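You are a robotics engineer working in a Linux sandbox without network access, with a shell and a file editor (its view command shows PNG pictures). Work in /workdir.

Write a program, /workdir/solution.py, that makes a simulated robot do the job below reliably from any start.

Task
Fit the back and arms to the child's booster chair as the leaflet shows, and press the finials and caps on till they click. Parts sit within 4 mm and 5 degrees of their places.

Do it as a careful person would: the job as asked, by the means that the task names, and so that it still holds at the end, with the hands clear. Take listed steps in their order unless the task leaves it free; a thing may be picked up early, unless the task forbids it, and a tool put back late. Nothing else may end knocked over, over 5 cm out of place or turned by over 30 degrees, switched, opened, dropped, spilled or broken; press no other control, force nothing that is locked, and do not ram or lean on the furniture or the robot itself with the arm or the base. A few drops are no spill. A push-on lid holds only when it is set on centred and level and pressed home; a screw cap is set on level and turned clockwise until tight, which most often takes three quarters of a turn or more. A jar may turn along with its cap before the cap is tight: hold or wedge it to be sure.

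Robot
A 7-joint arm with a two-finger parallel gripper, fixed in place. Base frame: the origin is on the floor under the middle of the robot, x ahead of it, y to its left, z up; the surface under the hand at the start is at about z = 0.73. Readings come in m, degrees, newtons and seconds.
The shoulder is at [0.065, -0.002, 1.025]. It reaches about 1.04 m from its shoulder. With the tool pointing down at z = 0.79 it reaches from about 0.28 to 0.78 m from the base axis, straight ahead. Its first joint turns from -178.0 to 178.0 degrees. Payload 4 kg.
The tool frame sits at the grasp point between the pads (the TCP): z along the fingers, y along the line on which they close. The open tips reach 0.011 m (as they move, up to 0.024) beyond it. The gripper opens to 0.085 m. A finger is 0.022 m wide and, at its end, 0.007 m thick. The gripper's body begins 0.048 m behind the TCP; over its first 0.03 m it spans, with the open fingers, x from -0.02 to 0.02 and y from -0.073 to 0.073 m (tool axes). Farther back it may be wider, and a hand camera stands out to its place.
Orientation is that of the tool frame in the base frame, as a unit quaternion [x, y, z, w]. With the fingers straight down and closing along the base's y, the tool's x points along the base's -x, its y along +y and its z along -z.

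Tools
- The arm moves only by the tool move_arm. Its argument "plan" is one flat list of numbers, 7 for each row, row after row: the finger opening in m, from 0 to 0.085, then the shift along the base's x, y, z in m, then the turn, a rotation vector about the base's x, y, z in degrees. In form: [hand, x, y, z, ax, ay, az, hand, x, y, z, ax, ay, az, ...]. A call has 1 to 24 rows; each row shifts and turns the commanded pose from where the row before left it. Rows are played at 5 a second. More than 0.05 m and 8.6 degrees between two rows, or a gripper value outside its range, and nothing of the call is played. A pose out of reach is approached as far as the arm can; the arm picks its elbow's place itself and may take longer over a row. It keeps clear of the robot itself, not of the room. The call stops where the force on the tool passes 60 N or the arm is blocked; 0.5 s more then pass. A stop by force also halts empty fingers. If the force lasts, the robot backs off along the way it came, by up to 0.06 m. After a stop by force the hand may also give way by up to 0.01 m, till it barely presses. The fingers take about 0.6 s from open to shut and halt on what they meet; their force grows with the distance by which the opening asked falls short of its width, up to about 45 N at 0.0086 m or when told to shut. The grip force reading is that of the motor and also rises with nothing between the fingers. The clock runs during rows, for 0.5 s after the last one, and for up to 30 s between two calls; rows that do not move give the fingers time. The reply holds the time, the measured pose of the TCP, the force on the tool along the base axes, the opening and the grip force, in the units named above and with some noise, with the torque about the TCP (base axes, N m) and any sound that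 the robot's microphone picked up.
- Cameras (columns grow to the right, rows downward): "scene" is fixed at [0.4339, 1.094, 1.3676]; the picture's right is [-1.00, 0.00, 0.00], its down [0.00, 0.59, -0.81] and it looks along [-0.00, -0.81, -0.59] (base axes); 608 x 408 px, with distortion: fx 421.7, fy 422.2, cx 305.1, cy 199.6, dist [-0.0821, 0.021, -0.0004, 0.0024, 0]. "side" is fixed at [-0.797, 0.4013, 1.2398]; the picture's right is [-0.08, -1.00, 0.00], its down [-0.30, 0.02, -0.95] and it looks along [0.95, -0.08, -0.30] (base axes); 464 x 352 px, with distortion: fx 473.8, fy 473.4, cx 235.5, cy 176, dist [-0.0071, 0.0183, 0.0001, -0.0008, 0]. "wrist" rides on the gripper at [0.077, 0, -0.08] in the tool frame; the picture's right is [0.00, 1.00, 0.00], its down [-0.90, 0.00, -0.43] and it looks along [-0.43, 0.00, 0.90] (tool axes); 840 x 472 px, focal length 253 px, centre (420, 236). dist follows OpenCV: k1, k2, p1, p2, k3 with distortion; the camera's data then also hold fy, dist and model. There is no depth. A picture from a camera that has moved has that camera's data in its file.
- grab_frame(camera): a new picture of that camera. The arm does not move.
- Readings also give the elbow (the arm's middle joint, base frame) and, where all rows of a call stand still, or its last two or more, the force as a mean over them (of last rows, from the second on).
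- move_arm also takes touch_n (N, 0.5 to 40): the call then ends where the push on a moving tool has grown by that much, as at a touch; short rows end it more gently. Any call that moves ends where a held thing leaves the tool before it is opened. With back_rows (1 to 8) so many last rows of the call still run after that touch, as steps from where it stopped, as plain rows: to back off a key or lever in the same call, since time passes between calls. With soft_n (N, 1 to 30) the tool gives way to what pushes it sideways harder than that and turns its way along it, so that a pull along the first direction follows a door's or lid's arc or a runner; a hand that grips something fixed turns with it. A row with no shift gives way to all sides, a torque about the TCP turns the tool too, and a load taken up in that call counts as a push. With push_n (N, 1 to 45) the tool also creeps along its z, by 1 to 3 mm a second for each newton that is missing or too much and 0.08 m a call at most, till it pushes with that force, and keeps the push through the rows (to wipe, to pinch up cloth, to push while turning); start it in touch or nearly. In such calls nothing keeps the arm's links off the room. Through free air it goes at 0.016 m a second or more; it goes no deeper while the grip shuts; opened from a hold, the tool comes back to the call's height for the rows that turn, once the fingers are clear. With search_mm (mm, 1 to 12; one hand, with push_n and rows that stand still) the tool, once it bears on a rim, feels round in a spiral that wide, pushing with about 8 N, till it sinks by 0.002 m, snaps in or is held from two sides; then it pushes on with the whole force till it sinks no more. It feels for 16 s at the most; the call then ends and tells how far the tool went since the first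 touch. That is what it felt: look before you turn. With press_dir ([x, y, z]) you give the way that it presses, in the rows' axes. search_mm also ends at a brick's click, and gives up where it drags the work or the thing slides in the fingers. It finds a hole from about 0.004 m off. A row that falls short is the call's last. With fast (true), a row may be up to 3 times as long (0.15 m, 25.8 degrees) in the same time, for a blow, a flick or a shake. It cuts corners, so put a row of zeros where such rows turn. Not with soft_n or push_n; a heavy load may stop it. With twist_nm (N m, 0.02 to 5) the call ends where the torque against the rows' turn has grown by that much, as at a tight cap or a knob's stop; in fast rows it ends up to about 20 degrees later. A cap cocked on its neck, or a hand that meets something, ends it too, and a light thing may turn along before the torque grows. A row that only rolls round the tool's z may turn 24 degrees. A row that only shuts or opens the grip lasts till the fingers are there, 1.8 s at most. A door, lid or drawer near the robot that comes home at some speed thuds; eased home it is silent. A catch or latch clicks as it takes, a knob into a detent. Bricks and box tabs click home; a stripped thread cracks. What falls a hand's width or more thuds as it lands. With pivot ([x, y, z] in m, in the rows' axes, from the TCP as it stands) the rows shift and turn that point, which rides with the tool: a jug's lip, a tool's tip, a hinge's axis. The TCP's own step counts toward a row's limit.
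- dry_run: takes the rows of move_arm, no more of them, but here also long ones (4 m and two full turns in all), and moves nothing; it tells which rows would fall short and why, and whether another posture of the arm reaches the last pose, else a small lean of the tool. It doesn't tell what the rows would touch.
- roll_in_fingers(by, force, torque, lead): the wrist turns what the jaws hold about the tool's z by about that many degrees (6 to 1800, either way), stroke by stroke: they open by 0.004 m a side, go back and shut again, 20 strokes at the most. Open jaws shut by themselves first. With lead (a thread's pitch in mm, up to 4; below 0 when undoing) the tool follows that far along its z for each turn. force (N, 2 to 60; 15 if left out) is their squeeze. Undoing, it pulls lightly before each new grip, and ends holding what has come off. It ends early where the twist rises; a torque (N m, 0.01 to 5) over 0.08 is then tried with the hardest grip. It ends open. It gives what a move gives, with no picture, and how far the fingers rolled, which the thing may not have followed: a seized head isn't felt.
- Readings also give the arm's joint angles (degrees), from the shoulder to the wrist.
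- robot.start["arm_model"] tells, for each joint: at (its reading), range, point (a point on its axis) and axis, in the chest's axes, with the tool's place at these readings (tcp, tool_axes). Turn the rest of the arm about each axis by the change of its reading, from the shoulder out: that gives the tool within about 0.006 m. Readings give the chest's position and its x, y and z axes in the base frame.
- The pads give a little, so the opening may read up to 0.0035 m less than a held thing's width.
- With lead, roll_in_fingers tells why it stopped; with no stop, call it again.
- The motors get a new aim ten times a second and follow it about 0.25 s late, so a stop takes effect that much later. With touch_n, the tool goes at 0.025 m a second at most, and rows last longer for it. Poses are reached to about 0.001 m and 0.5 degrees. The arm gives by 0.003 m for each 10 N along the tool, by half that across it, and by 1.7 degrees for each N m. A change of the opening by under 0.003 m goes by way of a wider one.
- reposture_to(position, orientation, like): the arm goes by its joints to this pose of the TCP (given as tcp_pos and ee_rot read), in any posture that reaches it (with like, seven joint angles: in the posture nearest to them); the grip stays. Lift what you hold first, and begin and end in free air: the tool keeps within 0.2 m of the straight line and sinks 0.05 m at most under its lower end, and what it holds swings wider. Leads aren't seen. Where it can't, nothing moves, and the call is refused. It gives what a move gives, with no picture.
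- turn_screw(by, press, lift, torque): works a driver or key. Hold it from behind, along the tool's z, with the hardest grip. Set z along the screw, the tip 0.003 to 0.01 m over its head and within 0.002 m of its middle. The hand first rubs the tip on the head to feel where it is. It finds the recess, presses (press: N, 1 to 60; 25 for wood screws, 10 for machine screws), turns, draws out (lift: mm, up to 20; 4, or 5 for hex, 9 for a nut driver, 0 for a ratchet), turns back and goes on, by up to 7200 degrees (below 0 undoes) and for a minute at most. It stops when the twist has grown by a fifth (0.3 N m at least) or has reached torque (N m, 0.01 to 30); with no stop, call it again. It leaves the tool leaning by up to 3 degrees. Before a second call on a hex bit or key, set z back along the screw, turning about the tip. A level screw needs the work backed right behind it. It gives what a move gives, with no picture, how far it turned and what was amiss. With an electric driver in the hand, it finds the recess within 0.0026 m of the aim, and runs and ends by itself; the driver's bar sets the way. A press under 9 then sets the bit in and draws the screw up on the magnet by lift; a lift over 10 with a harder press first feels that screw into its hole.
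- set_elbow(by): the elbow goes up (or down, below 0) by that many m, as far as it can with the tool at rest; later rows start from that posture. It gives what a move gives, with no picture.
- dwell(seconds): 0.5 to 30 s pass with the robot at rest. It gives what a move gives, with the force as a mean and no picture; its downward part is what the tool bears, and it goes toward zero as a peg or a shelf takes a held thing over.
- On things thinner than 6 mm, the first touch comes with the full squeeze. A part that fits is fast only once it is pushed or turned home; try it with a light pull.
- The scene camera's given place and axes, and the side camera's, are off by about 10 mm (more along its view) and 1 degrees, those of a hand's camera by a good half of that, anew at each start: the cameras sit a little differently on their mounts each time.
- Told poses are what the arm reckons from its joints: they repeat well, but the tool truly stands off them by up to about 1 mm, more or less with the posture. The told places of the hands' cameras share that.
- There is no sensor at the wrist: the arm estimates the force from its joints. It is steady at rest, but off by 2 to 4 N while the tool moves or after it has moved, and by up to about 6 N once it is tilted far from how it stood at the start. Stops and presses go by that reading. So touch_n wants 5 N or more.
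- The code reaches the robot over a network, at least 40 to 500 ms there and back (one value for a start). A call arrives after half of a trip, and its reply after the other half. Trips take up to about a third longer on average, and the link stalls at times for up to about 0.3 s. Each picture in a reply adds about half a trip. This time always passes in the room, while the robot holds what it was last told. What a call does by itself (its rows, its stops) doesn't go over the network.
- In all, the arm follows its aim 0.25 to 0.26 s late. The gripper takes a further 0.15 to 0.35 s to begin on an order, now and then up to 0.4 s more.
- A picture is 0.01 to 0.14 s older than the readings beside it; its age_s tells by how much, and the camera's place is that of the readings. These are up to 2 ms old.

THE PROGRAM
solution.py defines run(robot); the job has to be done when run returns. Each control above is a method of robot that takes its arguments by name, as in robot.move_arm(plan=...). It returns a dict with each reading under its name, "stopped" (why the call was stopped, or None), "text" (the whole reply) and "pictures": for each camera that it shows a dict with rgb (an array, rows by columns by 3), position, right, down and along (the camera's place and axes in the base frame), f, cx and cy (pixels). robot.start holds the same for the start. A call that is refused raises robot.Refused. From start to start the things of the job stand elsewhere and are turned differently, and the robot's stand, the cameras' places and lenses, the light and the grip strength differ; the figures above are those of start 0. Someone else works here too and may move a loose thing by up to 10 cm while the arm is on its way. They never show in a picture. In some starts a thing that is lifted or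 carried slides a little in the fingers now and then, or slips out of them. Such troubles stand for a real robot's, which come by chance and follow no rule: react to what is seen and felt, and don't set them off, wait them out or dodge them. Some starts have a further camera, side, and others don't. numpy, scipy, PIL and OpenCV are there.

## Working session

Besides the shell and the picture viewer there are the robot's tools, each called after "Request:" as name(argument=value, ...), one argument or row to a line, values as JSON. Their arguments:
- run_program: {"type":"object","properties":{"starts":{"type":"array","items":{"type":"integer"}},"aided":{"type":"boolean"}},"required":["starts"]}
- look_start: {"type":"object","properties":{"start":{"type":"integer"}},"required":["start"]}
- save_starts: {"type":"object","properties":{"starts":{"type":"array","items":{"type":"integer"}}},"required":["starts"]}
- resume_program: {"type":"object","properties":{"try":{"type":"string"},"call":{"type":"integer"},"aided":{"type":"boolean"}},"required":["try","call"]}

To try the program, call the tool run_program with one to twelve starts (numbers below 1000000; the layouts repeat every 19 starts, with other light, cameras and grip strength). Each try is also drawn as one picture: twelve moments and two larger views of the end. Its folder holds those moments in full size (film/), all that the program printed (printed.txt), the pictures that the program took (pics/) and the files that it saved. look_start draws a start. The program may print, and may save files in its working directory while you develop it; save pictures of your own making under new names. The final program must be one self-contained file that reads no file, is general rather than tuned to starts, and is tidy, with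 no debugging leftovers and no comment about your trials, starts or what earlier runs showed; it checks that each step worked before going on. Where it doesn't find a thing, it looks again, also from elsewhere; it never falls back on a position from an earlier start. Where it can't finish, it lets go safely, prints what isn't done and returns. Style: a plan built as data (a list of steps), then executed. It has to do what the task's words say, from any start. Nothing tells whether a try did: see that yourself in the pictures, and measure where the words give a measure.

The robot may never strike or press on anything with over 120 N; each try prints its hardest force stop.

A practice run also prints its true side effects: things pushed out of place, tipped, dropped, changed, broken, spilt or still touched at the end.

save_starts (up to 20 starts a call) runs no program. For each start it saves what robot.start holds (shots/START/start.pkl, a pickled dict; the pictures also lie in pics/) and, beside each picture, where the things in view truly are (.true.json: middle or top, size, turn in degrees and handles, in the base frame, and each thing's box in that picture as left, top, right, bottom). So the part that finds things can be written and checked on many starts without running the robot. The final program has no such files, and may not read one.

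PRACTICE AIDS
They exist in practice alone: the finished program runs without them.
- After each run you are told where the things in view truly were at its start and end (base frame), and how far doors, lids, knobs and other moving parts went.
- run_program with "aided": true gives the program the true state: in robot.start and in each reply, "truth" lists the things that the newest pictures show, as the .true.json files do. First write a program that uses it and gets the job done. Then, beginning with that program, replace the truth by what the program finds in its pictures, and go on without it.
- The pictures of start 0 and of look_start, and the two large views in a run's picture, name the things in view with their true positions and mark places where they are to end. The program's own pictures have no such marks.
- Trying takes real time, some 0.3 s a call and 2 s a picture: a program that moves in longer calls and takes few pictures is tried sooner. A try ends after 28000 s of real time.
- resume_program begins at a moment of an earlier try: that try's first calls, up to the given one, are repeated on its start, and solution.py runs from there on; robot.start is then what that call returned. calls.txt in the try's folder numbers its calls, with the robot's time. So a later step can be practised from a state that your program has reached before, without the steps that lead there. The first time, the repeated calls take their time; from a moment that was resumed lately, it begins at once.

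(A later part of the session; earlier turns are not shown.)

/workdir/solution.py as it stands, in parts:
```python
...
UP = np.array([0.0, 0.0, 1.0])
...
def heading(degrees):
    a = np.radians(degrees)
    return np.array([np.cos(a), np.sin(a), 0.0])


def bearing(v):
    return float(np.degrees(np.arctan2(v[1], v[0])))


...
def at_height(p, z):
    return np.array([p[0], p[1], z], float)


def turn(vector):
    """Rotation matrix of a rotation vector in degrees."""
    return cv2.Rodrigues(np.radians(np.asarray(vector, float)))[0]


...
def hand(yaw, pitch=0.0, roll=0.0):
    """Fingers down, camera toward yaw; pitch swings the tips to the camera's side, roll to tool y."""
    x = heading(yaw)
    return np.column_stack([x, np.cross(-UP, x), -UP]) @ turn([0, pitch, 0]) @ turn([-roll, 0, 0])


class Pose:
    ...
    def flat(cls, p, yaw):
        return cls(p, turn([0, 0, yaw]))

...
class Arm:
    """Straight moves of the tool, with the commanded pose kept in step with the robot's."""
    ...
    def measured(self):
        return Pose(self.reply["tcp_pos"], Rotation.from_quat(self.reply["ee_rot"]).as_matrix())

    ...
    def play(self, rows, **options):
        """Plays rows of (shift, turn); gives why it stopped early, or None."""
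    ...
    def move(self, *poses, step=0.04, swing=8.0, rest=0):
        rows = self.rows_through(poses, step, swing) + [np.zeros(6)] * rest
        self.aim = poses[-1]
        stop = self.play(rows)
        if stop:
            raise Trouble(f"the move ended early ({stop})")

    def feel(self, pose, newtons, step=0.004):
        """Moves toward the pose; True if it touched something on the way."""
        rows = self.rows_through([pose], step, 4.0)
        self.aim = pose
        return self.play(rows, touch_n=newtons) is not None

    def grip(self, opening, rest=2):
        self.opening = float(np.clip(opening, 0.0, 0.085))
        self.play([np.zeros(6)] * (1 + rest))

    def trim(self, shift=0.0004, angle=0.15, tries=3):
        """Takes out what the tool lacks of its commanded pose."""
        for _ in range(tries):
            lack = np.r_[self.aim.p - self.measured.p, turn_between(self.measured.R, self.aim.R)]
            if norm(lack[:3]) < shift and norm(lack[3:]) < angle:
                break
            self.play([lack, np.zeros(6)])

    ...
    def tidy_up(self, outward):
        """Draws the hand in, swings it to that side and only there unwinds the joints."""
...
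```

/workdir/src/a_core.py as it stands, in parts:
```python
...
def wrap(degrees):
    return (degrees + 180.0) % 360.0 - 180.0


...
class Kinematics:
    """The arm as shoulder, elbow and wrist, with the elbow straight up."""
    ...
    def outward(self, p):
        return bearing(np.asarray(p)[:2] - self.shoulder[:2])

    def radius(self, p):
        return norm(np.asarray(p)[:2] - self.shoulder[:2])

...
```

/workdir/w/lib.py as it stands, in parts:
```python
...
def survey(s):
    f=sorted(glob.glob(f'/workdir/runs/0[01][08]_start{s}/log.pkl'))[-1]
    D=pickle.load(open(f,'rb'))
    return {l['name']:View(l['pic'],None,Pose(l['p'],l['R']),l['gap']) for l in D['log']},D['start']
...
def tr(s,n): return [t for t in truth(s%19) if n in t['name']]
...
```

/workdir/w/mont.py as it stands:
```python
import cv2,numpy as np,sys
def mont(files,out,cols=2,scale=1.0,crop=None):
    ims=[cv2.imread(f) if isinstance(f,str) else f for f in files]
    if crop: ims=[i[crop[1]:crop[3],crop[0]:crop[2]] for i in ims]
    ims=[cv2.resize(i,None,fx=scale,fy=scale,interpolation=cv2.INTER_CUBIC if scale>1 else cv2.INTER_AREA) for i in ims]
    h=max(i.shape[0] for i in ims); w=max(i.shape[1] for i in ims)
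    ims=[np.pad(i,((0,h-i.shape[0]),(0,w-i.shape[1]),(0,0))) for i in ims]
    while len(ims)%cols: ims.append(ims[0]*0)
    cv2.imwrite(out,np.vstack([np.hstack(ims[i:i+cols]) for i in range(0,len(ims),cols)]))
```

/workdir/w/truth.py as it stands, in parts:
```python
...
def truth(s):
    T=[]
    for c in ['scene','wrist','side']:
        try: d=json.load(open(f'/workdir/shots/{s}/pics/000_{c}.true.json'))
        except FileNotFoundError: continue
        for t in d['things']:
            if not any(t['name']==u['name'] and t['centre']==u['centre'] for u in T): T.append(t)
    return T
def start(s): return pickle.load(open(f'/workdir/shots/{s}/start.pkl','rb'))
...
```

```bash
cd /workdir && cat w/lib.py w/truth.py w/survey.py
```

```text
import sys,glob,pickle,json,os,time
sys.path.insert(0,'/workdir/w')
from mont import mont
from truth import truth,start
SRC=sorted(glob.glob('/workdir/src/*.py'))
for _f in SRC: exec(compile(open(_f).read(),_f,'exec'))
def survey(s):
    f=sorted(glob.glob(f'/workdir/runs/0[01][08]_start{s}/log.pkl'))[-1]
    D=pickle.load(open(f,'rb'))
    return {l['name']:View(l['pic'],None,Pose(l['p'],l['R']),l['gap']) for l in D['log']},D['start']
SV=[12,13,7,8,9,11,14,15,16,2,5,17]
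def tr(s,n): return [t for t in truth(s%19) if n in t['name']]
def bgr(l): return np.clip(np.exp(l)-8,0,255).astype(np.uint8)[...,::-1].copy()
import json,glob,pickle,numpy as np
def truth(s):
    T=[]
    for c in ['scene','wrist','side']:
        try: d=json.load(open(f'/workdir/shots/{s}/pics/000_{c}.true.json'))
        except FileNotFoundError: continue
        for t in d['things']:
            if not any(t['name']==u['name'] and t['centre']==u['centre'] for u in T): T.append(t)
    return T
def start(s): return pickle.load(open(f'/workdir/shots/{s}/start.pkl','rb'))
if __name__=='__main__':
  for s in range(19):
    d=start(s); print('==',s,d['tcp_pos'],d['ee_rot'],d['chest position'],d['arm_model']['point'][1], {c:(p['rgb'].shape,round(p['f'])) for c,p in d['pictures'].items()})
    for t in sorted(truth(s),key=lambda t:t['name']): print('  ',t['name'],t['centre'],t['size'],t['yaw'],t['foot_top_z'], {k:v for k,v in t.items() if k not in('name','centre','size','yaw','foot_top_z','box','tilt')} or '')
import pickle
def run(robot):
    arm=Arm(robot); K=arm.kin; log=[]
    def snap(name):
        P=arm.picture(); log.append(dict(name=name,pic=P,p=arm.measured.p,R=arm.measured.R,gap=arm.gap))
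        if name=='A': print(arm.reply['time'],arm.reply['joint angles'])
    T=robot.start['truth']
    seat=[t for t in T if 'seat' in t['name']][0]; S=np.array(seat['centre']); az=K.outward(S); sy=seat['yaw']
    def polar(r,a,z): return at_height(K.shoulder+r*heading(a),z)
    arm.tidy_up(az); arm.opening=0.085; arm.move(Pose(polar(0.40,az,1.06),hand(az,10)),rest=1); snap('A')
    arm.opening=0.0
    arm.move(Pose(polar(0.50,az+22,1.08),hand(az+22,20)),rest=1); snap('C')
    arm.move(Pose(polar(0.52,az-22,1.08),hand(az-22,20)),rest=1); snap('B')
    R=min(K.radius(S),0.64)
    arm.move(Pose(polar(R-0.03,az,1.02),hand(az-90,0)),rest=1); snap('D')
    R=min(K.radius(S),0.67)
    arm.move(Pose(polar(R,az,0.89),hand(az-90,0)),rest=1); snap('E')
    arm.move(Pose(polar(R-0.03,az,0.89),hand(az,20)),rest=1); snap('F')
    arm.opening=0.085
    arm.move(Pose(polar(R,az,0.89),hand(az+90,0)),rest=1); snap('G')
    arm.move(Pose(polar(R,az,0.89),hand(az+155,0)),rest=1); snap('H')
    pickle.dump(dict(log=log,start=robot.start),open('log.pkl','wb'))
```

View /workdir/start0/pics/000_scene.png

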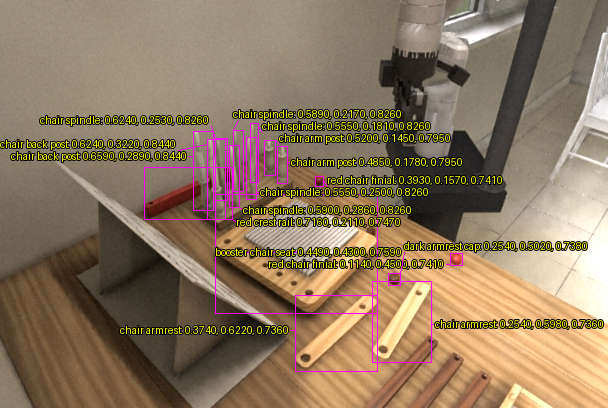

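```bash
cd /workdir && cat w/mont.py && cat > w/t.py <<'E'
from lib import *
V,st=survey(7)
ims=[V[k].rgb[...,::-1] for k in 'ABCDEF']
im=np.vstack([np.hstack(ims[i:i+2]) for i in (0,2,4)])
cv2.imwrite('/workdir/w/a.png',im)
E
cd w && python t.py
```

```text
import cv2,numpy as np,sys
def mont(files,out,cols=2,scale=1.0,crop=None):
    ims=[cv2.imread(f) if isinstance(f,str) else f for f in files]
    if crop: ims=[i[crop[1]:crop[3],crop[0]:crop[2]] for i in ims]
    ims=[cv2.resize(i,None,fx=scale,fy=scale,interpolation=cv2.INTER_CUBIC if scale>1 else cv2.INTER_AREA) for i in ims]
    h=max(i.shape[0] for i in ims); w=max(i.shape[1] for i in ims)
    ims=[np.pad(i,((0,h-i.shape[0]),(0,w-i.shape[1]),(0,0))) for i in ims]
    while len(ims)%cols: ims.append(ims[0]*0)
    cv2.imwrite(out,np.vstack([np.hstack(ims[i:i+cols]) for i in range(0,len(ims),cols)]))
```

View /workdir/w/a.png

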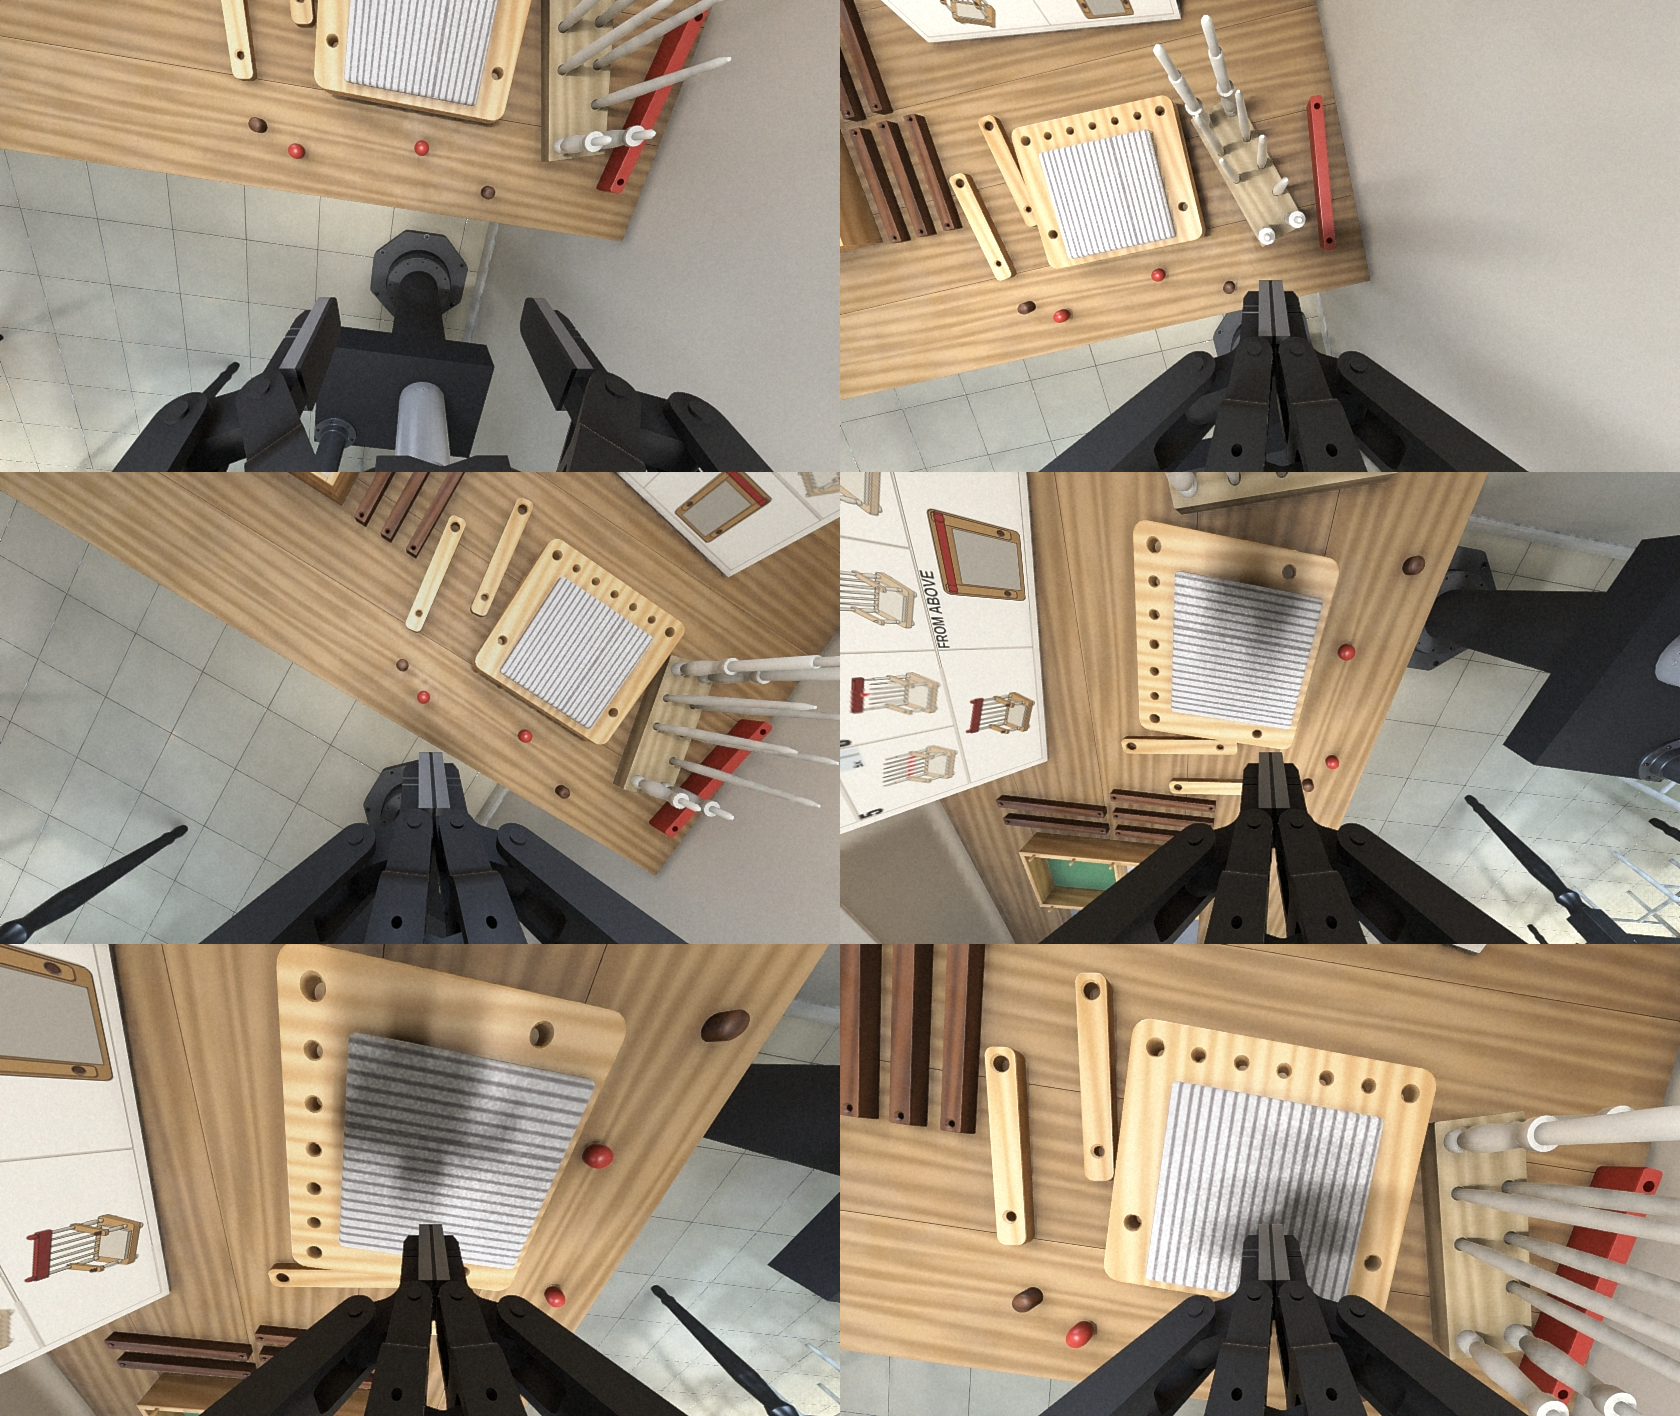

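```bash
cd /workdir/w && cat > t.py <<'E'
from lib import *
for s in range(19):
    st=start(s); K=Kinematics(st)
    def pol(t): 
        c=t['centre']; return f"({K.radius(c):.2f},{K.outward(c):.0f})"
    se=tr(s,'seat')[0]
    print(s,'seat',pol(se),'yaw',se['yaw'],'rel',round(wrap(se['yaw']+90-K.outward(se['centre']))),
      'back',*[pol(t) for t in tr(s,'back post')],'armp',*[pol(t) for t in tr(s,'arm post')],
      'rest',*[pol(t)+str(round(wrap(t['yaw']+90-K.outward(t['centre'])))) for t in tr(s,'chair armrest')],
      'rail',*[pol(t)+str(round(wrap(t['yaw']-K.outward(t['centre'])))) for t in tr(s,'rail')],'fin',*[pol(t) for t in tr(s,'finial')],'cap',*[pol(t) for t in tr(s,' cap')])
print(truth(2)[:3])
E
python t.py
```

```text
0 seat (0.58,48) yaw -40.0 rel 2 back (0.67,26) (0.65,30) armp (0.48,17) (0.46,23) rest (0.70,63)-18 (0.63,72)-17 rail (0.69,18)-155 fin (0.37,25) (0.45,83) cap (0.54,69)
1 seat (0.57,54) yaw -136.0 rel -100 back (0.58,33) (0.57,38) armp (0.40,24) (0.38,30) rest (0.76,71)-29 (0.63,82)41 rail (0.57,23)23 fin (0.35,54) (0.44,72) cap (0.38,60)
2 seat (0.56,60) yaw -45.0 rel -15 back (0.66,39) (0.65,43) armp (0.46,35) (0.45,41) rest (0.76,70)-32 (0.78,76)-33 rail (0.61,29)30 fin (0.59,77) (0.35,52) cap (0.74,60)
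3 seat (0.59,44) yaw -46.0 rel 0 back (0.67,24) (0.66,28) armp (0.49,17) (0.47,23) rest (0.55,70)78 (0.74,62)3 rail (0.71,19)38 fin (0.42,50) (0.43,35) cap (0.41,65)
4 seat (0.54,50) yaw -45.0 rel -5 back (0.67,28) (0.66,32) armp (0.48,21) (0.46,27) rest (0.70,44)-88 (0.71,66)-51 rail (0.65,21)18 fin (0.40,64) (0.57,67) cap (0.37,56)
5 seat (0.71,56) yaw -124.0 rel -90 back (0.73,38) (0.72,42) armp (0.53,34) (0.52,39) rest (0.68,83)84 (0.81,72)-44 rail (0.73,31)-175 fin (0.50,63) (0.45,41) cap (0.52,71)
6 seat (0.66,51) yaw -137.0 rel -98 back (0.67,31) (0.67,35) armp (0.47,28) (0.47,34) rest (0.86,63)-15 (0.78,70)-21 rail (0.65,22)-157 fin (0.45,52) (0.54,79) cap (0.51,72)
7 seat (0.66,9) yaw -91.0 rel -10 back (0.73,-9) (0.71,-6) armp (0.56,-18) (0.53,-14) rest (0.77,21)-13 (0.73,29)-22 rail (0.64,-22)16 fin (0.49,9) (0.53,30) cap (0.44,-6)
8 seat (0.54,55) yaw -45.0 rel -10 back (0.67,33) (0.66,37) armp (0.48,27) (0.46,33) rest (0.72,48)-105 (0.80,69)-26 rail (0.60,24)9 fin (0.55,83) (0.39,72) cap (0.56,74)
9 seat (0.53,48) yaw -43.0 rel -1 back (0.63,25) (0.61,29) armp (0.44,17) (0.42,22) rest (0.70,63)-27 (0.63,74)-31 rail (0.69,19)22 fin (0.46,82) (0.71,41) cap (0.51,73)
10 seat (0.57,53) yaw -43.0 rel -6 back (0.62,30) (0.61,34) armp (0.43,24) (0.42,30) rest (0.68,67)-20 (0.58,84)117 rail (0.57,20)-154 fin (0.41,71) (0.76,60) cap (0.51,75)
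11 seat (0.53,62) yaw -45.0 rel -17 back (0.64,34) (0.63,38) armp (0.44,30) (0.43,36) rest (0.74,71)-23 (0.75,77)-29 rail (0.73,49)-74 fin (0.59,82) (0.69,64) cap (0.38,72)
12 seat (0.56,49) yaw -121.0 rel -80 back (0.68,28) (0.66,31) armp (0.49,20) (0.47,25) rest (0.78,41)-73 (0.74,64)177 rail (0.68,22)-163 fin (0.53,76) (0.47,72) cap (0.38,39)
13 seat (0.66,44) yaw 47.0 rel 93 back (0.62,22) (0.61,26) armp (0.44,13) (0.42,19) rest (0.75,57)169 (0.74,64)-10 rail (0.72,15)37 fin (0.54,8) (0.42,51) cap (0.67,29)
14 seat (0.53,50) yaw -44.0 rel -4 back (0.71,27) (0.70,31) armp (0.51,24) (0.50,29) rest (0.61,71)153 (0.76,60)-103 rail (0.60,17)-151 fin (0.39,24) (0.44,81) cap (0.43,10)
15 seat (0.68,53) yaw -139.0 rel -102 back (0.69,33) (0.68,37) armp (0.50,29) (0.49,34) rest (0.85,66)-21 (0.66,75)148 rail (0.63,22)25 fin (0.63,70) (0.49,53) cap (0.41,40)
16 seat (0.58,39) yaw -47.0 rel 4 back (0.71,21) (0.69,25) armp (0.54,12) (0.51,16) rest (0.84,56)-12 (0.79,43)-101 rail (0.66,10)-148 fin (0.56,65) (0.42,44) cap (0.44,21)
17 seat (0.63,8) yaw -171.0 rel -89 back (0.67,-12) (0.66,-8) armp (0.48,-18) (0.47,-13) rest (0.62,25)-31 (0.74,28)142 rail (0.57,-24)26 fin (0.63,38) (0.41,9) cap (0.35,18)
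18 seat (0.59,58) yaw -44.0 rel -12 back (0.65,36) (0.65,40) armp (0.45,34) (0.45,40) rest (0.80,67)-121 (0.65,78)157 rail (0.61,27)16 fin (0.45,73) (0.39,45) cap (0.40,34)
[{'name': 'booster chair seat', 'centre': [0.34, 0.482, 0.759], 'size': [0.26, 0.23, 0.058], 'yaw': -45.0, 'tilt': 0, 'foot_top_z': [0.73, 0.788], 'box': [187, 191, 353, 340]}, {'name': 'chair back post', 'centre': [0.574, 0.41, 0.844], 'size': [0.023, 0.023, 0.217], 'yaw': -44.0, 'tilt': 0, 'foot_top_z': [0.735, 0.952], 'box': [291, 106, 299, 175]}, {'name': 'chair back post', 'centre': [0.54, 0.443, 0.844], 'size': [0.023, 0.023, 0.217], 'yaw': -44.0, 'tilt': 0, 'foot_top_z': [0.735, 0.952], 'box': [276, 119, 288, 188]}]
```

```bash
cd /workdir && cat > w/thelp.py <<'E'
import pickle
class T:
    def __init__(s,robot):
        s.robot=robot; s.arm=Arm(robot); s.K=s.arm.kin; s.log=[]
        s.truth=robot.start.get('truth',[])
    def things(s,n): return [t for t in s.truth if n in t['name']]
    def look(s,name,cam='wrist'):
        r=s.robot.grab_frame(camera=cam); a=s.arm
        s.log.append(dict(name=name,pic=r['pictures'][cam],p=a.measured.p,R=a.measured.R,gap=a.gap,truth=r.get('truth')))
        pickle.dump(dict(log=s.log,start=s.robot.start),open('log.pkl','wb'))
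        return r.get('truth',[])
    def say(s,w,ref=None):
        a=s.arm; p=a.measured.p-(0 if ref is None else ref)
        ex=[l for l in a.reply['text'].splitlines() if not l.startswith(('time','tcp','ee_','force','wrist_t','finger','joint','elbow','chest','mean'))]
        print(w,np.round(p*1000,1),'F',np.round(a.force,1),'gap',round(a.gap*1000,1),[e[:110] for e in ex])
E
cat > w/t1.py <<'E'
def run(robot):
    t=T(robot); arm=t.arm; K=t.K
    se=t.things('seat')[0]; S=Pose.flat(at_height(se['centre'],0.776),se['yaw']); az=K.outward(S.p)
    arm.tidy_up(az)
    posts=sorted(t.things('back post'),key=lambda q:K.radius(q['centre']))
    arms=sorted(t.things('arm post'),key=lambda q:K.radius(q['centre']))
    ax=bearing(np.array(posts[0]['centre'])-arms[0]['centre'])
    def carry(peg,hole,gz,yaw1,yaw2,offs,op=0.036):
        p=at_height(peg['centre'],0.755+gz)
        arm.opening=op
        arm.move(Pose(at_height(arm.aim.p,1.03),arm.aim.R),Pose(at_height(p,1.03),hand(yaw1)))
        arm.move(Pose(p,hand(yaw1)),step=0.02,rest=1); arm.trim(); t.say('at',p); t.look('at')
        arm.grip(0); t.say('grip',p)
        arm.move(Pose(p+0.03*UP,hand(yaw1)),step=0.006,rest=2); t.say('lift',p); t.look('lift')
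        h=at_height(hole,0.776+gz)
        arm.move(Pose(at_height(p,max(p[2]+0.15,0.98)),hand(yaw1)),Pose(at_height(h,max(p[2]+0.15,0.98)),hand(yaw2)))
        for o in offs:
            q=h+hand(yaw2)@[o[0]/1000,o[1]/1000,0]
            arm.move(Pose(q+0.026*UP,hand(yaw2)),step=0.02,rest=1); arm.trim(); t.say(f'over {o}',h)
            if o==offs[0]: t.look('over')
            arm.feel(Pose(q-0.004*UP,hand(yaw2)),8); arm.play([np.zeros(6)]*3); t.say('  down',h)
            if o!=offs[-1]: arm.move(Pose(at_height(arm.aim.p,h[2]+0.026),hand(yaw2)),step=0.008)
        t.look('in')
        arm.grip(op); arm.move(Pose(at_height(h,1.03),hand(yaw2)),step=0.02)
        print([(q['name'],q['centre'],q['tilt']) for q in t.look('after') if np.hypot(*(np.array(q['centre'])-h)[:2])<0.01 or 'seat' in q['name']])
    offs=[(0,0),(1,0),(-1,0),(0,1),(0,-1),(2,0),(-2,0),(0,2),(0,-2),(3,0),(0,3),(0,0)]
    carry(posts[0],S([0.108,0.092,0]),0.155,ax+90,S.yaw+90,offs)
    sp=sorted(t.things('spindle'),key=lambda q:K.radius(q['centre']))
    carry(sp[0],S([0,0.092,0]),0.150,ax+90,S.yaw+180,offs,0.03)
    carry(arms[0],S([0.108,-0.058,0]),0.075,ax+90,S.yaw+90,offs,0.042)
E
cat src/*.py w/thelp.py w/t1.py > solution.py
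```

```text
(no output)
```

Request:
run_program(
  starts=[9],
  aided=true,
)

```text
start 9: the program ran to its end; ended at 374 s after 291 calls; force stops 0; side effects: none; picture: runs/011_start9/film.png
truly, at the start (base frame, m): booster chair seat middle [0.415, 0.397, 0.759], turned -43.0 degrees; chair back post middle [0.627, 0.268, 0.844], turned -45.0 degrees; chair back post middle [0.594, 0.302, 0.844], turned -45.0 degrees; chair arm post middle [0.485, 0.127, 0.795], turned -45.0 degrees; chair arm post middle [0.451, 0.162, 0.795], turned -45.0 degrees; chair spindle middle [0.592, 0.233, 0.826], turned -45.0 degrees; chair spindle middle [0.558, 0.267, 0.826], turned -45.0 degrees; chair spindle middle [0.556, 0.198, 0.826], turned -45.0 degrees; chair spindle middle [0.522, 0.232, 0.826], turned -45.0 degrees; chair spindle middle [0.521, 0.162, 0.826], turned -45.0 degrees; chair armrest middle [0.376, 0.621, 0.736], turned -54.0 degrees; chair armrest middle [0.238, 0.607, 0.736], turned -47.0 degrees; red crest rail middle [0.712, 0.219, 0.747], turned 41.0 degrees; red chair finial middle [0.122, 0.454, 0.741], turned 143.0 degrees; red chair finial middle [0.596, 0.463, 0.741], turned -124.0 degrees; dark armrest cap middle [0.211, 0.485, 0.738], turned 87.0 degrees
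truly, at the end (base frame, m): booster chair seat middle [0.415, 0.397, 0.759], turned -43.0 degrees; chair back post middle [0.627, 0.268, 0.844], turned -45.0 degrees; chair back post middle [0.637, 0.418, 0.742], turned 78.0 degrees; chair arm post middle [0.485, 0.127, 0.795], turned -45.0 degrees; chair arm post middle [0.497, 0.327, 0.788], turned 136.0 degrees; chair spindle middle [0.592, 0.233, 0.826], turned -45.0 degrees; chair spindle middle [0.558, 0.267, 0.826], turned -45.0 degrees; chair spindle middle [0.556, 0.197, 0.826], turned -45.0 degrees; chair spindle middle [0.522, 0.232, 0.826], turned -45.0 degrees; chair spindle middle [0.478, 0.464, 0.846], turned -42.0 degrees; chair armrest middle [0.376, 0.621, 0.736], turned -54.0 degrees; chair armrest middle [0.238, 0.607, 0.736], turned -47.0 degrees; red crest rail middle [0.712, 0.219, 0.747], turned 41.0 degrees; red chair finial middle [0.122, 0.454, 0.741], turned 143.0 degrees; red chair finial middle [0.598, 0.469, 0.741], turned -119.0 degrees; dark armrest cap middle [0.211, 0.485, 0.738], turned 87.0 degrees
n [ 0.2 -0.3 19.8] F [-1.5  0.1  1.8] gap 9.2 []
over (2, 0) [-1.3  1.1 25.7] F [-0.5 -0.6  1.6] gap 9.2 []
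  down [-1.3  1.  19.7] F [-1.7 -0.4  2.9] gap 9.2 []
over (-2, 0) [ 1.5 -2.1 26.5] F [0.3 0.7 3.3] gap 9.2 []
  down [ 1.5 -1.8 19.6] F [-1.1  0.4  1.3] gap 9.2 []
over (0, 2) [ 2.   1.1 25.7] F [-1.6  0.9  0.8] gap 9.2 []
  down [ 2.   0.6 19.5] F [-0.1  0.2  3.2] gap 9.2 []
over (0, -2) [-1.1 -1.4 26. ] F [ 0.3 -0.1  1.6] gap 9.2 []
  down [-1.6 -1.7 19.5] F [-0.8  1.6  3.4] gap 9.2 []
over (3, 0) [-1.4  1.  26.5] F [-0.8  0.6  2.8] gap 9.2 []
  down [-1.   1.8 19.4] F [-1.5 -1.   2.4] gap 9.2 []
over (0, 3) [ 2.7  2.2 25.5] F [-2.   0.3  2.9] gap 9.2 []
  down [ 2.8  2.3 -1.4] F [-1.3  0.5  8.2] gap 9.2 []
over (0, 0) [-0.6  0.  25.5] F [0.4 0.5 2.6] gap 9.2 []
  down [ 0.5  0.4 -1.6] F [0.  0.1 6.8] gap 9.2 []
[('booster chair seat', [0.415, 0.397, 0.759], 0), ('chair spindle', [0.478, 0.464, 0.846], 0)]
at [0.5 1.  0.2] F [-1.5  1.   3.3] gap 42.0 []
grip [0.5 1.  0.1] F [-1.2  1.   2.8] gap 22.4 []
lift [ 0.   0.6 30.3] F [-1.5 -0.8  2.8] gap 22.4 []
over (0, 0) [ 0.4  0.6 26.2] F [-0.6 -0.2  2.7] gap 22.4 []
  down [ 1.1  1.  -1. ] F [ 0.3 -0.1  3.8] gap 22.4 []
over (1, 0) [ 1.2  1.  26. ] F [-1.2  1.5  2.1] gap 22.4 []
  down [ 1.3  1.2 -1. ] F [-1.4 -1.5  6.6] gap 22.4 []
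over (-1, 0) [-0.9  0.3 26.2] F [-0.7 -0.4  1.8] gap 22.4 []
  down [-0.5  0.3 -1.1] F [0.4 0.8 3.3] gap 22.4 []
over (0, 1) [ 0.7 -0.8 25.9] F [-1.8  1.4  1.4] gap 22.4 []
  down [ 0.9 -0.8 -1. ] F [-1.6 -0.8  3. ] gap 22.4 []
over (0, -1) [-0.5  1.  27.1] F [0.  0.7 1.6] gap 22.4 []
  down [-0.1  0.9 -1.3] F [-0.4  0.2  5.8] gap 22.4 []
over (2, 0) [ 1.6  1.3 26.2] F [0.4 0.2 2.1] gap 22.4 []
  down [ 1.5  1.9 -1. ] F [-1.2  0.3  3.5] gap 22.4 []
over (-2, 0) [-1.4 -1.7 26.1] F [ 0.6 -0.4  0.4] gap 22.4 []
  down [-1.8 -1.8 19.1] F [-1.1 -0.8  1.6] gap 22.4 []
over (0, 2) [ 1.4 -1.9 25.6] F [-0.3 -0.3  2.1] gap 22.4 []
  down [ 1.5 -1.7 19.1] F [-2.2 -1.   2.8] gap 22.4 []
over (0, -2) [-0.8  0.5 25.1] F [-1.6 -0.6  2.7] gap 22.4 []
  down [-1.4  0.8 18.9] F [-0.6 -0.3  3.4] gap 22.4 []
over (3, 0) [ 2.4  2.2 26.1] F [-0.6 -0.3  0.6] gap 22.4 []
  down [ 2.5  1.7 -1.3] F [ 0.3 -0.2  2.3] gap 22.4 []
over (0, 3) [ 2.2 -2.3 25.6] F [-1.3  0.3  0.6] gap 22.4 []
  down [ 2.9 -2.1 19. ] F [0.6 1.  3.4] gap 22.4 []
over (0, 0) [-0.4 -0.7 26. ] F [-0.7  0.5  3. ] gap 22.4 []
  down [-0.2 -0.3 18.8] F [0.8 0.9 2.4] gap 22.4 []
[('booster chair seat', [0.415, 0.397, 0.759], 0)]
```

```bash
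cd /workdir && head -45 runs/011_start9/printed.txt | cut -c1-220; cat > w/t.py <<'E'
from lib import *
D=pickle.load(open('/workdir/runs/011_start9/log.pkl','rb'))
L=[l for l in D['log'] if l['name'] in('at','lift','over','in')]
mont([l['pic']['rgb'][...,::-1] for l in L],'/workdir/w/a.png',4,1.0,(210,80,630,420))
E
cd w; python t.py
```

```text
at [0.  0.1 0.1] F [-0.1  0.   3.5] gap 36.0 []
grip [-0.1  0.5  0.5] F [-0.6 -0.1  2.9] gap 14.8 []
lift [ 0.3  0.2 30.1] F [-0.7 -0.5  0.6] gap 14.8 []
over (0, 0) [-0.4 -0.8 26.5] F [ 0.4 -1.1  2.8] gap 14.8 []
  down [ 0.1 -0.4 -0.7] F [-1.4 -0.5  6.9] gap 14.8 []
over (1, 0) [ 0.7  0.3 26.1] F [-0.8  0.9  1.5] gap 14.8 []
  down [ 0.6  0.1 -0.6] F [-2.1  0.4  8.1] gap 14.8 []
over (-1, 0) [-0.1 -0.8 25.8] F [-1.1  1.6  2.3] gap 14.8 []
  down [ 0.3 -0.4 -0.5] F [-1.1 -0.2  8.3] gap 14.8 []
over (0, 1) [ 0.8 -0.1 26.4] F [-0.8  0.9  1.5] gap 14.8 []
  down [ 0.9 -0.2 -0.6] F [-1.1  0.4  8.6] gap 14.8 []
over (0, -1) [-0.8  0.5 25.7] F [-1.8  0.5  2.2] gap 14.8 []
  down [-0.4  1.2 19.6] F [-1.4 -1.8  3.2] gap 14.8 []
over (2, 0) [ 1.4  1.8 25.8] F [-0.3 -0.8  1.7] gap 14.8 []
  down [ 1.5  1.6 -0.8] F [0.3 0.8 7.6] gap 14.8 []
over (-2, 0) [-1.4 -2.1 26.6] F [-2.5  0.6  1.2] gap 14.8 []
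  down [-1.7 -1.4 19.6] F [ 0.3 -0.3  2.5] gap 14.8 []
over (0, 2) [ 1.6 -2.5 25.7] F [-0.7  1.7  0.8] gap 14.8 []
  down [ 2.  -1.9 19.5] F [-0.7 -0.3  3. ] gap 14.8 []
over (0, -2) [-1.7  0.9 25.9] F [-1.1  1.2  2.4] gap 14.8 []
  down [-1.4  1.  19.6] F [-0.1  0.4  1.6] gap 14.8 []
over (3, 0) [ 2.   2.1 26.2] F [-0.4  1.   1.8] gap 14.8 []
  down [ 2.7  2.  19.5] F [-1.4  0.3  2.6] gap 14.8 []
over (0, 3) [ 2.5 -2.2 26. ] F [-0.5  1.7  1.7] gap 14.8 []
  down [ 2.8 -1.6 19.3] F [-0.7  1.3  3.8] gap 14.8 []
over (0, 0) [-0.3 -0.2 25.7] F [ 1.3 -0.9  2.5] gap 14.8 []
  down [ 0.2 -0.3 19.5] F [-1.7 -0.5  3.4] gap 14.8 []
[('booster chair seat', [0.415, 0.397, 0.759], 0)]
at [-0.6 -1.1  0.2] F [-1.2  0.7  3.7] gap 29.6 []
grip [-0.7 -1.   0.1] F [-1.1  0.8  3.9] gap 9.2 []
lift [-0.1 -1.3 30. ] F [ 0.4 -0.1  1.4] gap 9.2 []
over (0, 0) [-0.   0.3 26. ] F [-3.   0.7  1.6] gap 9.2 []
  down [-0.1 -0.3 19.9] F [-1.   0.7  2.7] gap 9.2 []
over (1, 0) [-0.3 -0.1 26.3] F [-0.2 -0.1  2.7] gap 9.2 []
  down [ 0.1 -0.5 19.8] F [-0.2  1.1  2.7] gap 9.2 []
over (-1, 0) [ 0.7 -0.3 26.8] F [-0.9  1.2  2.2] gap 9.2 []
  down [ 1.   0.  19.8] F [-0.3  0.1  2.2] gap 9.2 []
over (0, 1) [ 0.3 -0.1 26.3] F [-0.8  1.6  2.6] gap 9.2 []
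  down [ 0.5  0.4 19.9] F [0.2 0.2 3.4] gap 9.2 []
over (0, -1) [-0.  -0.3 26. ] F [-0.6 -0.1  2.4] gap 9.2 []
  down [ 0.2 -0.3 19.8] F [-1.5  0.1  1.8] gap 9.2 []
over (2, 0) [-1.3  1.1 25.7] F [-0.5 -0.6  1.6] gap 9.2 []
  down [-1.3  1.  19.7] F [-1.7 -0.4  2.9] gap 9.2 []
over (-2, 0) [ 1.5 -2.1 26.5] F [0.3 0.7 3.3] gap 9.2 []
  down [ 1.5 -1.8 19.6] F [-1.1  0.4  1.3] gap 9.2 []
```

View /workdir/w/a.png

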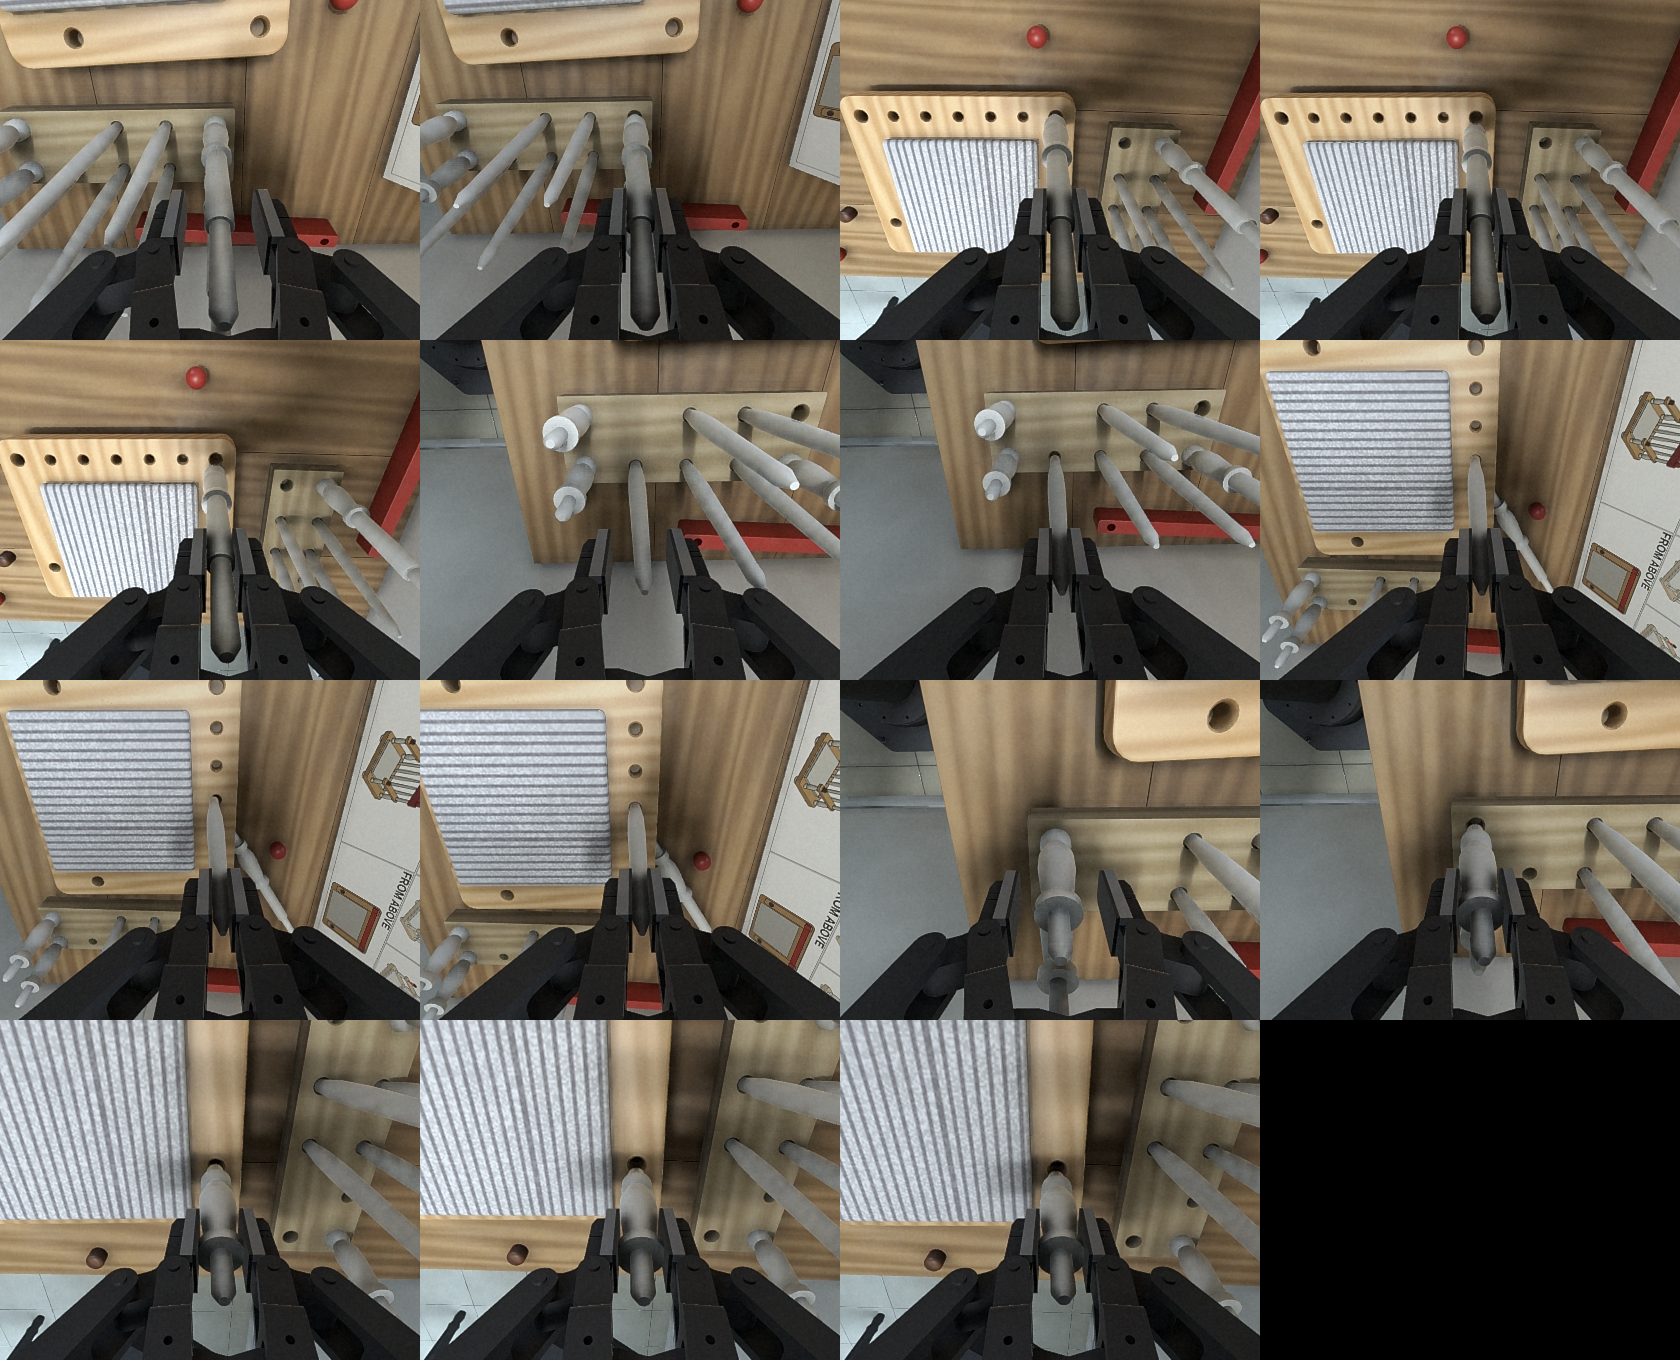

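```bash
cd /workdir && cat > w/t1.py <<'E'
def run(robot):
    t=T(robot); arm=t.arm; K=t.K
    se=t.things('seat')[0]; S=Pose.flat(at_height(se['centre'],0.776),se['yaw']); az=K.outward(S.p)
    arm.tidy_up(az)
    posts=sorted(t.things('back post'),key=lambda q:K.radius(q['centre']))
    arms=sorted(t.things('arm post'),key=lambda q:K.radius(q['centre']))
    ax=bearing(np.array(posts[0]['centre'])-arms[0]['centre'])
    def carry(peg,hole,gz,yaw1,yaw2,op,off=(0,0)):
        p=at_height(peg['centre'],0.755+gz)
        arm.opening=op
        arm.move(Pose(at_height(arm.aim.p,1.03),arm.aim.R),Pose(at_height(p,1.03),hand(yaw1)))
        arm.move(Pose(p,hand(yaw1)),step=0.02,rest=1); arm.trim()
        arm.grip(0); t.say('grip',p)
        h=at_height(hole,0.776+gz); top=1.0+gz if gz<0.1 else 1.12
        arm.move(Pose(p+0.03*UP,hand(yaw1)),step=0.008)
        arm.move(Pose(at_height(p,top),hand(yaw1)),Pose(at_height(h,top),hand(yaw2)))
        q=h+hand(yaw2)@[off[0]/1000,off[1]/1000,0]
        arm.move(Pose(q+0.024*UP,hand(yaw2)),step=0.02,rest=1); arm.trim(); t.look('over')
        arm.play([np.zeros(6)]*2,push_n=8,search_mm=5); arm.aim=arm.measured; t.say('  search',h)
        if arm.measured.p[2]>h[2]+0.003:
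            arm.feel(Pose(at_height(arm.aim.p,h[2]-0.003),hand(yaw2)),7); t.say('  feel',h)
        k=0
        while arm.measured.p[2]>h[2]+0.003 and k<25:
            o=0.0011*np.sqrt(k)*heading(137.5*k); k+=1
            arm.move(Pose(at_height(arm.aim.p,h[2]+0.024),hand(yaw2)),Pose(h+o+0.024*UP,hand(yaw2)),step=0.02,rest=1)
            arm.feel(Pose(h+o-0.003*UP,hand(yaw2)),6)
        t.say(f'  hops {k}',h)
        arm.grip(op); arm.move(Pose(at_height(arm.aim.p,1.03),hand(yaw2)),step=0.02)
    carry(posts[0],S([0.108,0.092,0]),0.155,ax+90,S.yaw+90,0.036,(2.5,0))
    carry(posts[1],S([-0.108,0.092,0]),0.155,ax+90,S.yaw+90,0.036,(0,2.5))
    carry(arms[0],S([0.108,-0.058,0]),0.070,ax+90,S.yaw+180,0.042,(2.5,0))
    carry(arms[1],S([-0.108,-0.058,0]),0.070,ax+90,S.yaw+180,0.042,(0,2.5))
    sp=sorted(t.things('spindle'),key=lambda q:K.radius(q['centre']))
    for q,u,o in zip(sp,[-2,-1,0,1,2],[(0,0),(2,0),(0,2),(0,0),(0,0)]):
        carry(q,S([0.036*u,0.092,0]),0.135,ax+90,S.yaw+90,0.022,o)
    arm.move(Pose(S([0,0,0.3]),hand(S.yaw+90,15)))
    print([(q['name'][6:],q['centre'],q['tilt']) for q in t.look('after') if 'post' in q['name'] or 'spin' in q['name']])
E
cat src/*.py w/thelp.py w/t1.py > solution.py
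```

```text
(no output)
```

Request:
run_program(
  starts=[9],
  aided=true,
)

```text
start 9: the program crashed; ended at 26 s after 10 calls; force stops 0; side effects: booster back post1 is still touched; picture: runs/012_start9/film.png
truly, at the start (base frame, m): booster chair seat middle [0.415, 0.397, 0.759], turned -43.0 degrees; chair back post middle [0.627, 0.268, 0.844], turned -45.0 degrees; chair back post middle [0.594, 0.302, 0.844], turned -45.0 degrees; chair arm post middle [0.485, 0.127, 0.795], turned -45.0 degrees; chair arm post middle [0.451, 0.162, 0.795], turned -45.0 degrees; chair spindle middle [0.592, 0.233, 0.826], turned -45.0 degrees; chair spindle middle [0.558, 0.267, 0.826], turned -45.0 degrees; chair spindle middle [0.556, 0.198, 0.826], turned -45.0 degrees; chair spindle middle [0.522, 0.232, 0.826], turned -45.0 degrees; chair spindle middle [0.521, 0.162, 0.826], turned -45.0 degrees; chair armrest middle [0.376, 0.621, 0.736], turned -54.0 degrees; chair armrest middle [0.238, 0.607, 0.736], turned -47.0 degrees; red crest rail middle [0.712, 0.219, 0.747], turned 41.0 degrees; red chair finial middle [0.122, 0.454, 0.741], turned 143.0 degrees; red chair finial middle [0.596, 0.463, 0.741], turned -124.0 degrees; dark armrest cap middle [0.211, 0.485, 0.738], turned 87.0 degrees
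truly, at the end (base frame, m): booster chair seat middle [0.415, 0.397, 0.759], turned -43.0 degrees; chair back post middle [0.627, 0.268, 0.844], turned -45.0 degrees; chair back post middle [0.59, 0.309, 1.053], turned -53.0 degrees; chair arm post middle [0.485, 0.127, 0.795], turned -45.0 degrees; chair arm post middle [0.451, 0.162, 0.795], turned -45.0 degrees; chair spindle middle [0.592, 0.233, 0.826], turned -45.0 degrees; chair spindle middle [0.558, 0.267, 0.826], turned -45.0 degrees; chair spindle middle [0.556, 0.198, 0.826], turned -45.0 degrees; chair spindle middle [0.522, 0.232, 0.826], turned -45.0 degrees; chair spindle middle [0.521, 0.162, 0.826], turned -45.0 degrees; chair armrest middle [0.376, 0.621, 0.736], turned -54.0 degrees; chair armrest middle [0.238, 0.607, 0.736], turned -47.0 degrees; red crest rail middle [0.712, 0.219, 0.747], turned 41.0 degrees; red chair finial middle [0.122, 0.454, 0.741], turned 143.0 degrees; red chair finial middle [0.596, 0.463, 0.741], turned -124.0 degrees; dark armrest cap middle [0.211, 0.485, 0.738], turned 87.0 degrees
grip [ 0.3 -0.1  0.3] F [ 0.1 -0.5  2.5] gap 14.8 []
Traceback (most recent call last):
  File "solution.py", line 377, in run
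    carry(posts[0],S([0.108,0.092,0]),0.155,ax+90,S.yaw+90,0.036,(2.5,0))
    ~~~~~^^^^^^^^^^^^^^^^^^^^^^^^^^^^^^^^^^^^^^^^^^^^^^^^^^^^^^^^^^^^^^^^
  File "solution.py", line 364, in carry
    arm.move(Pose(at_height(p,top),hand(yaw1)),Pose(at_height(h,top),hand(yaw2)))
    ~~~~~~~~^^^^^^^^^^^^^^^^^^^^^^^^^^^^^^^^^^^^^^^^^^^^^^^^^^^^^^^^^^^^^^^^^^^^^
  File "solution.py", line 190, in move
    raise Trouble(f"the move ended early ({stop})")
<run_path>.Trouble: the move ended early (out of reach, approached as far as the arm can)
```

```bash
cd /workdir; head -22 runs/012_start9/printed.txt | cut -c1-260
```

```text
grip [ 0.3 -0.1  0.3] F [ 0.1 -0.5  2.5] gap 14.8 []
Traceback (most recent call last):
  File "solution.py", line 377, in run
    carry(posts[0],S([0.108,0.092,0]),0.155,ax+90,S.yaw+90,0.036,(2.5,0))
    ~~~~~^^^^^^^^^^^^^^^^^^^^^^^^^^^^^^^^^^^^^^^^^^^^^^^^^^^^^^^^^^^^^^^^
  File "solution.py", line 364, in carry
    arm.move(Pose(at_height(p,top),hand(yaw1)),Pose(at_height(h,top),hand(yaw2)))
    ~~~~~~~~^^^^^^^^^^^^^^^^^^^^^^^^^^^^^^^^^^^^^^^^^^^^^^^^^^^^^^^^^^^^^^^^^^^^^
  File "solution.py", line 190, in move
    raise Trouble(f"the move ended early ({stop})")
<run_path>.Trouble: the move ended early (out of reach, approached as far as the arm can)
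```

```bash
cd /workdir && python - <<'E'
s=open('w/t1.py').read()
s=s.replace("arm.move(Pose(at_height(p,top),hand(yaw1)),Pose(at_height(h,top),hand(yaw2)))","""def lean(p,yaw): return turn(-15*heading(K.outward(p)+90))@hand(yaw)
        if gz<0.1: arm.move(Pose(at_height(p,top),hand(yaw1)),Pose(at_height(h,top),hand(yaw2)))
        else:
            pi=p-0.05*heading(K.outward(p)); hi=h-0.05*heading(K.outward(h))
            arm.move(Pose(at_height(p,1.0),hand(yaw1)),Pose(at_height(pi,top+.03),lean(p,yaw1)),Pose(at_height(hi,top+.03),lean(h,yaw2)),Pose(at_height(h,1.02),hand(yaw2)))""")
open('w/t1.py','w').write(s)
E
cat src/*.py w/thelp.py w/t1.py > solution.py
```

```text
(no output)
```

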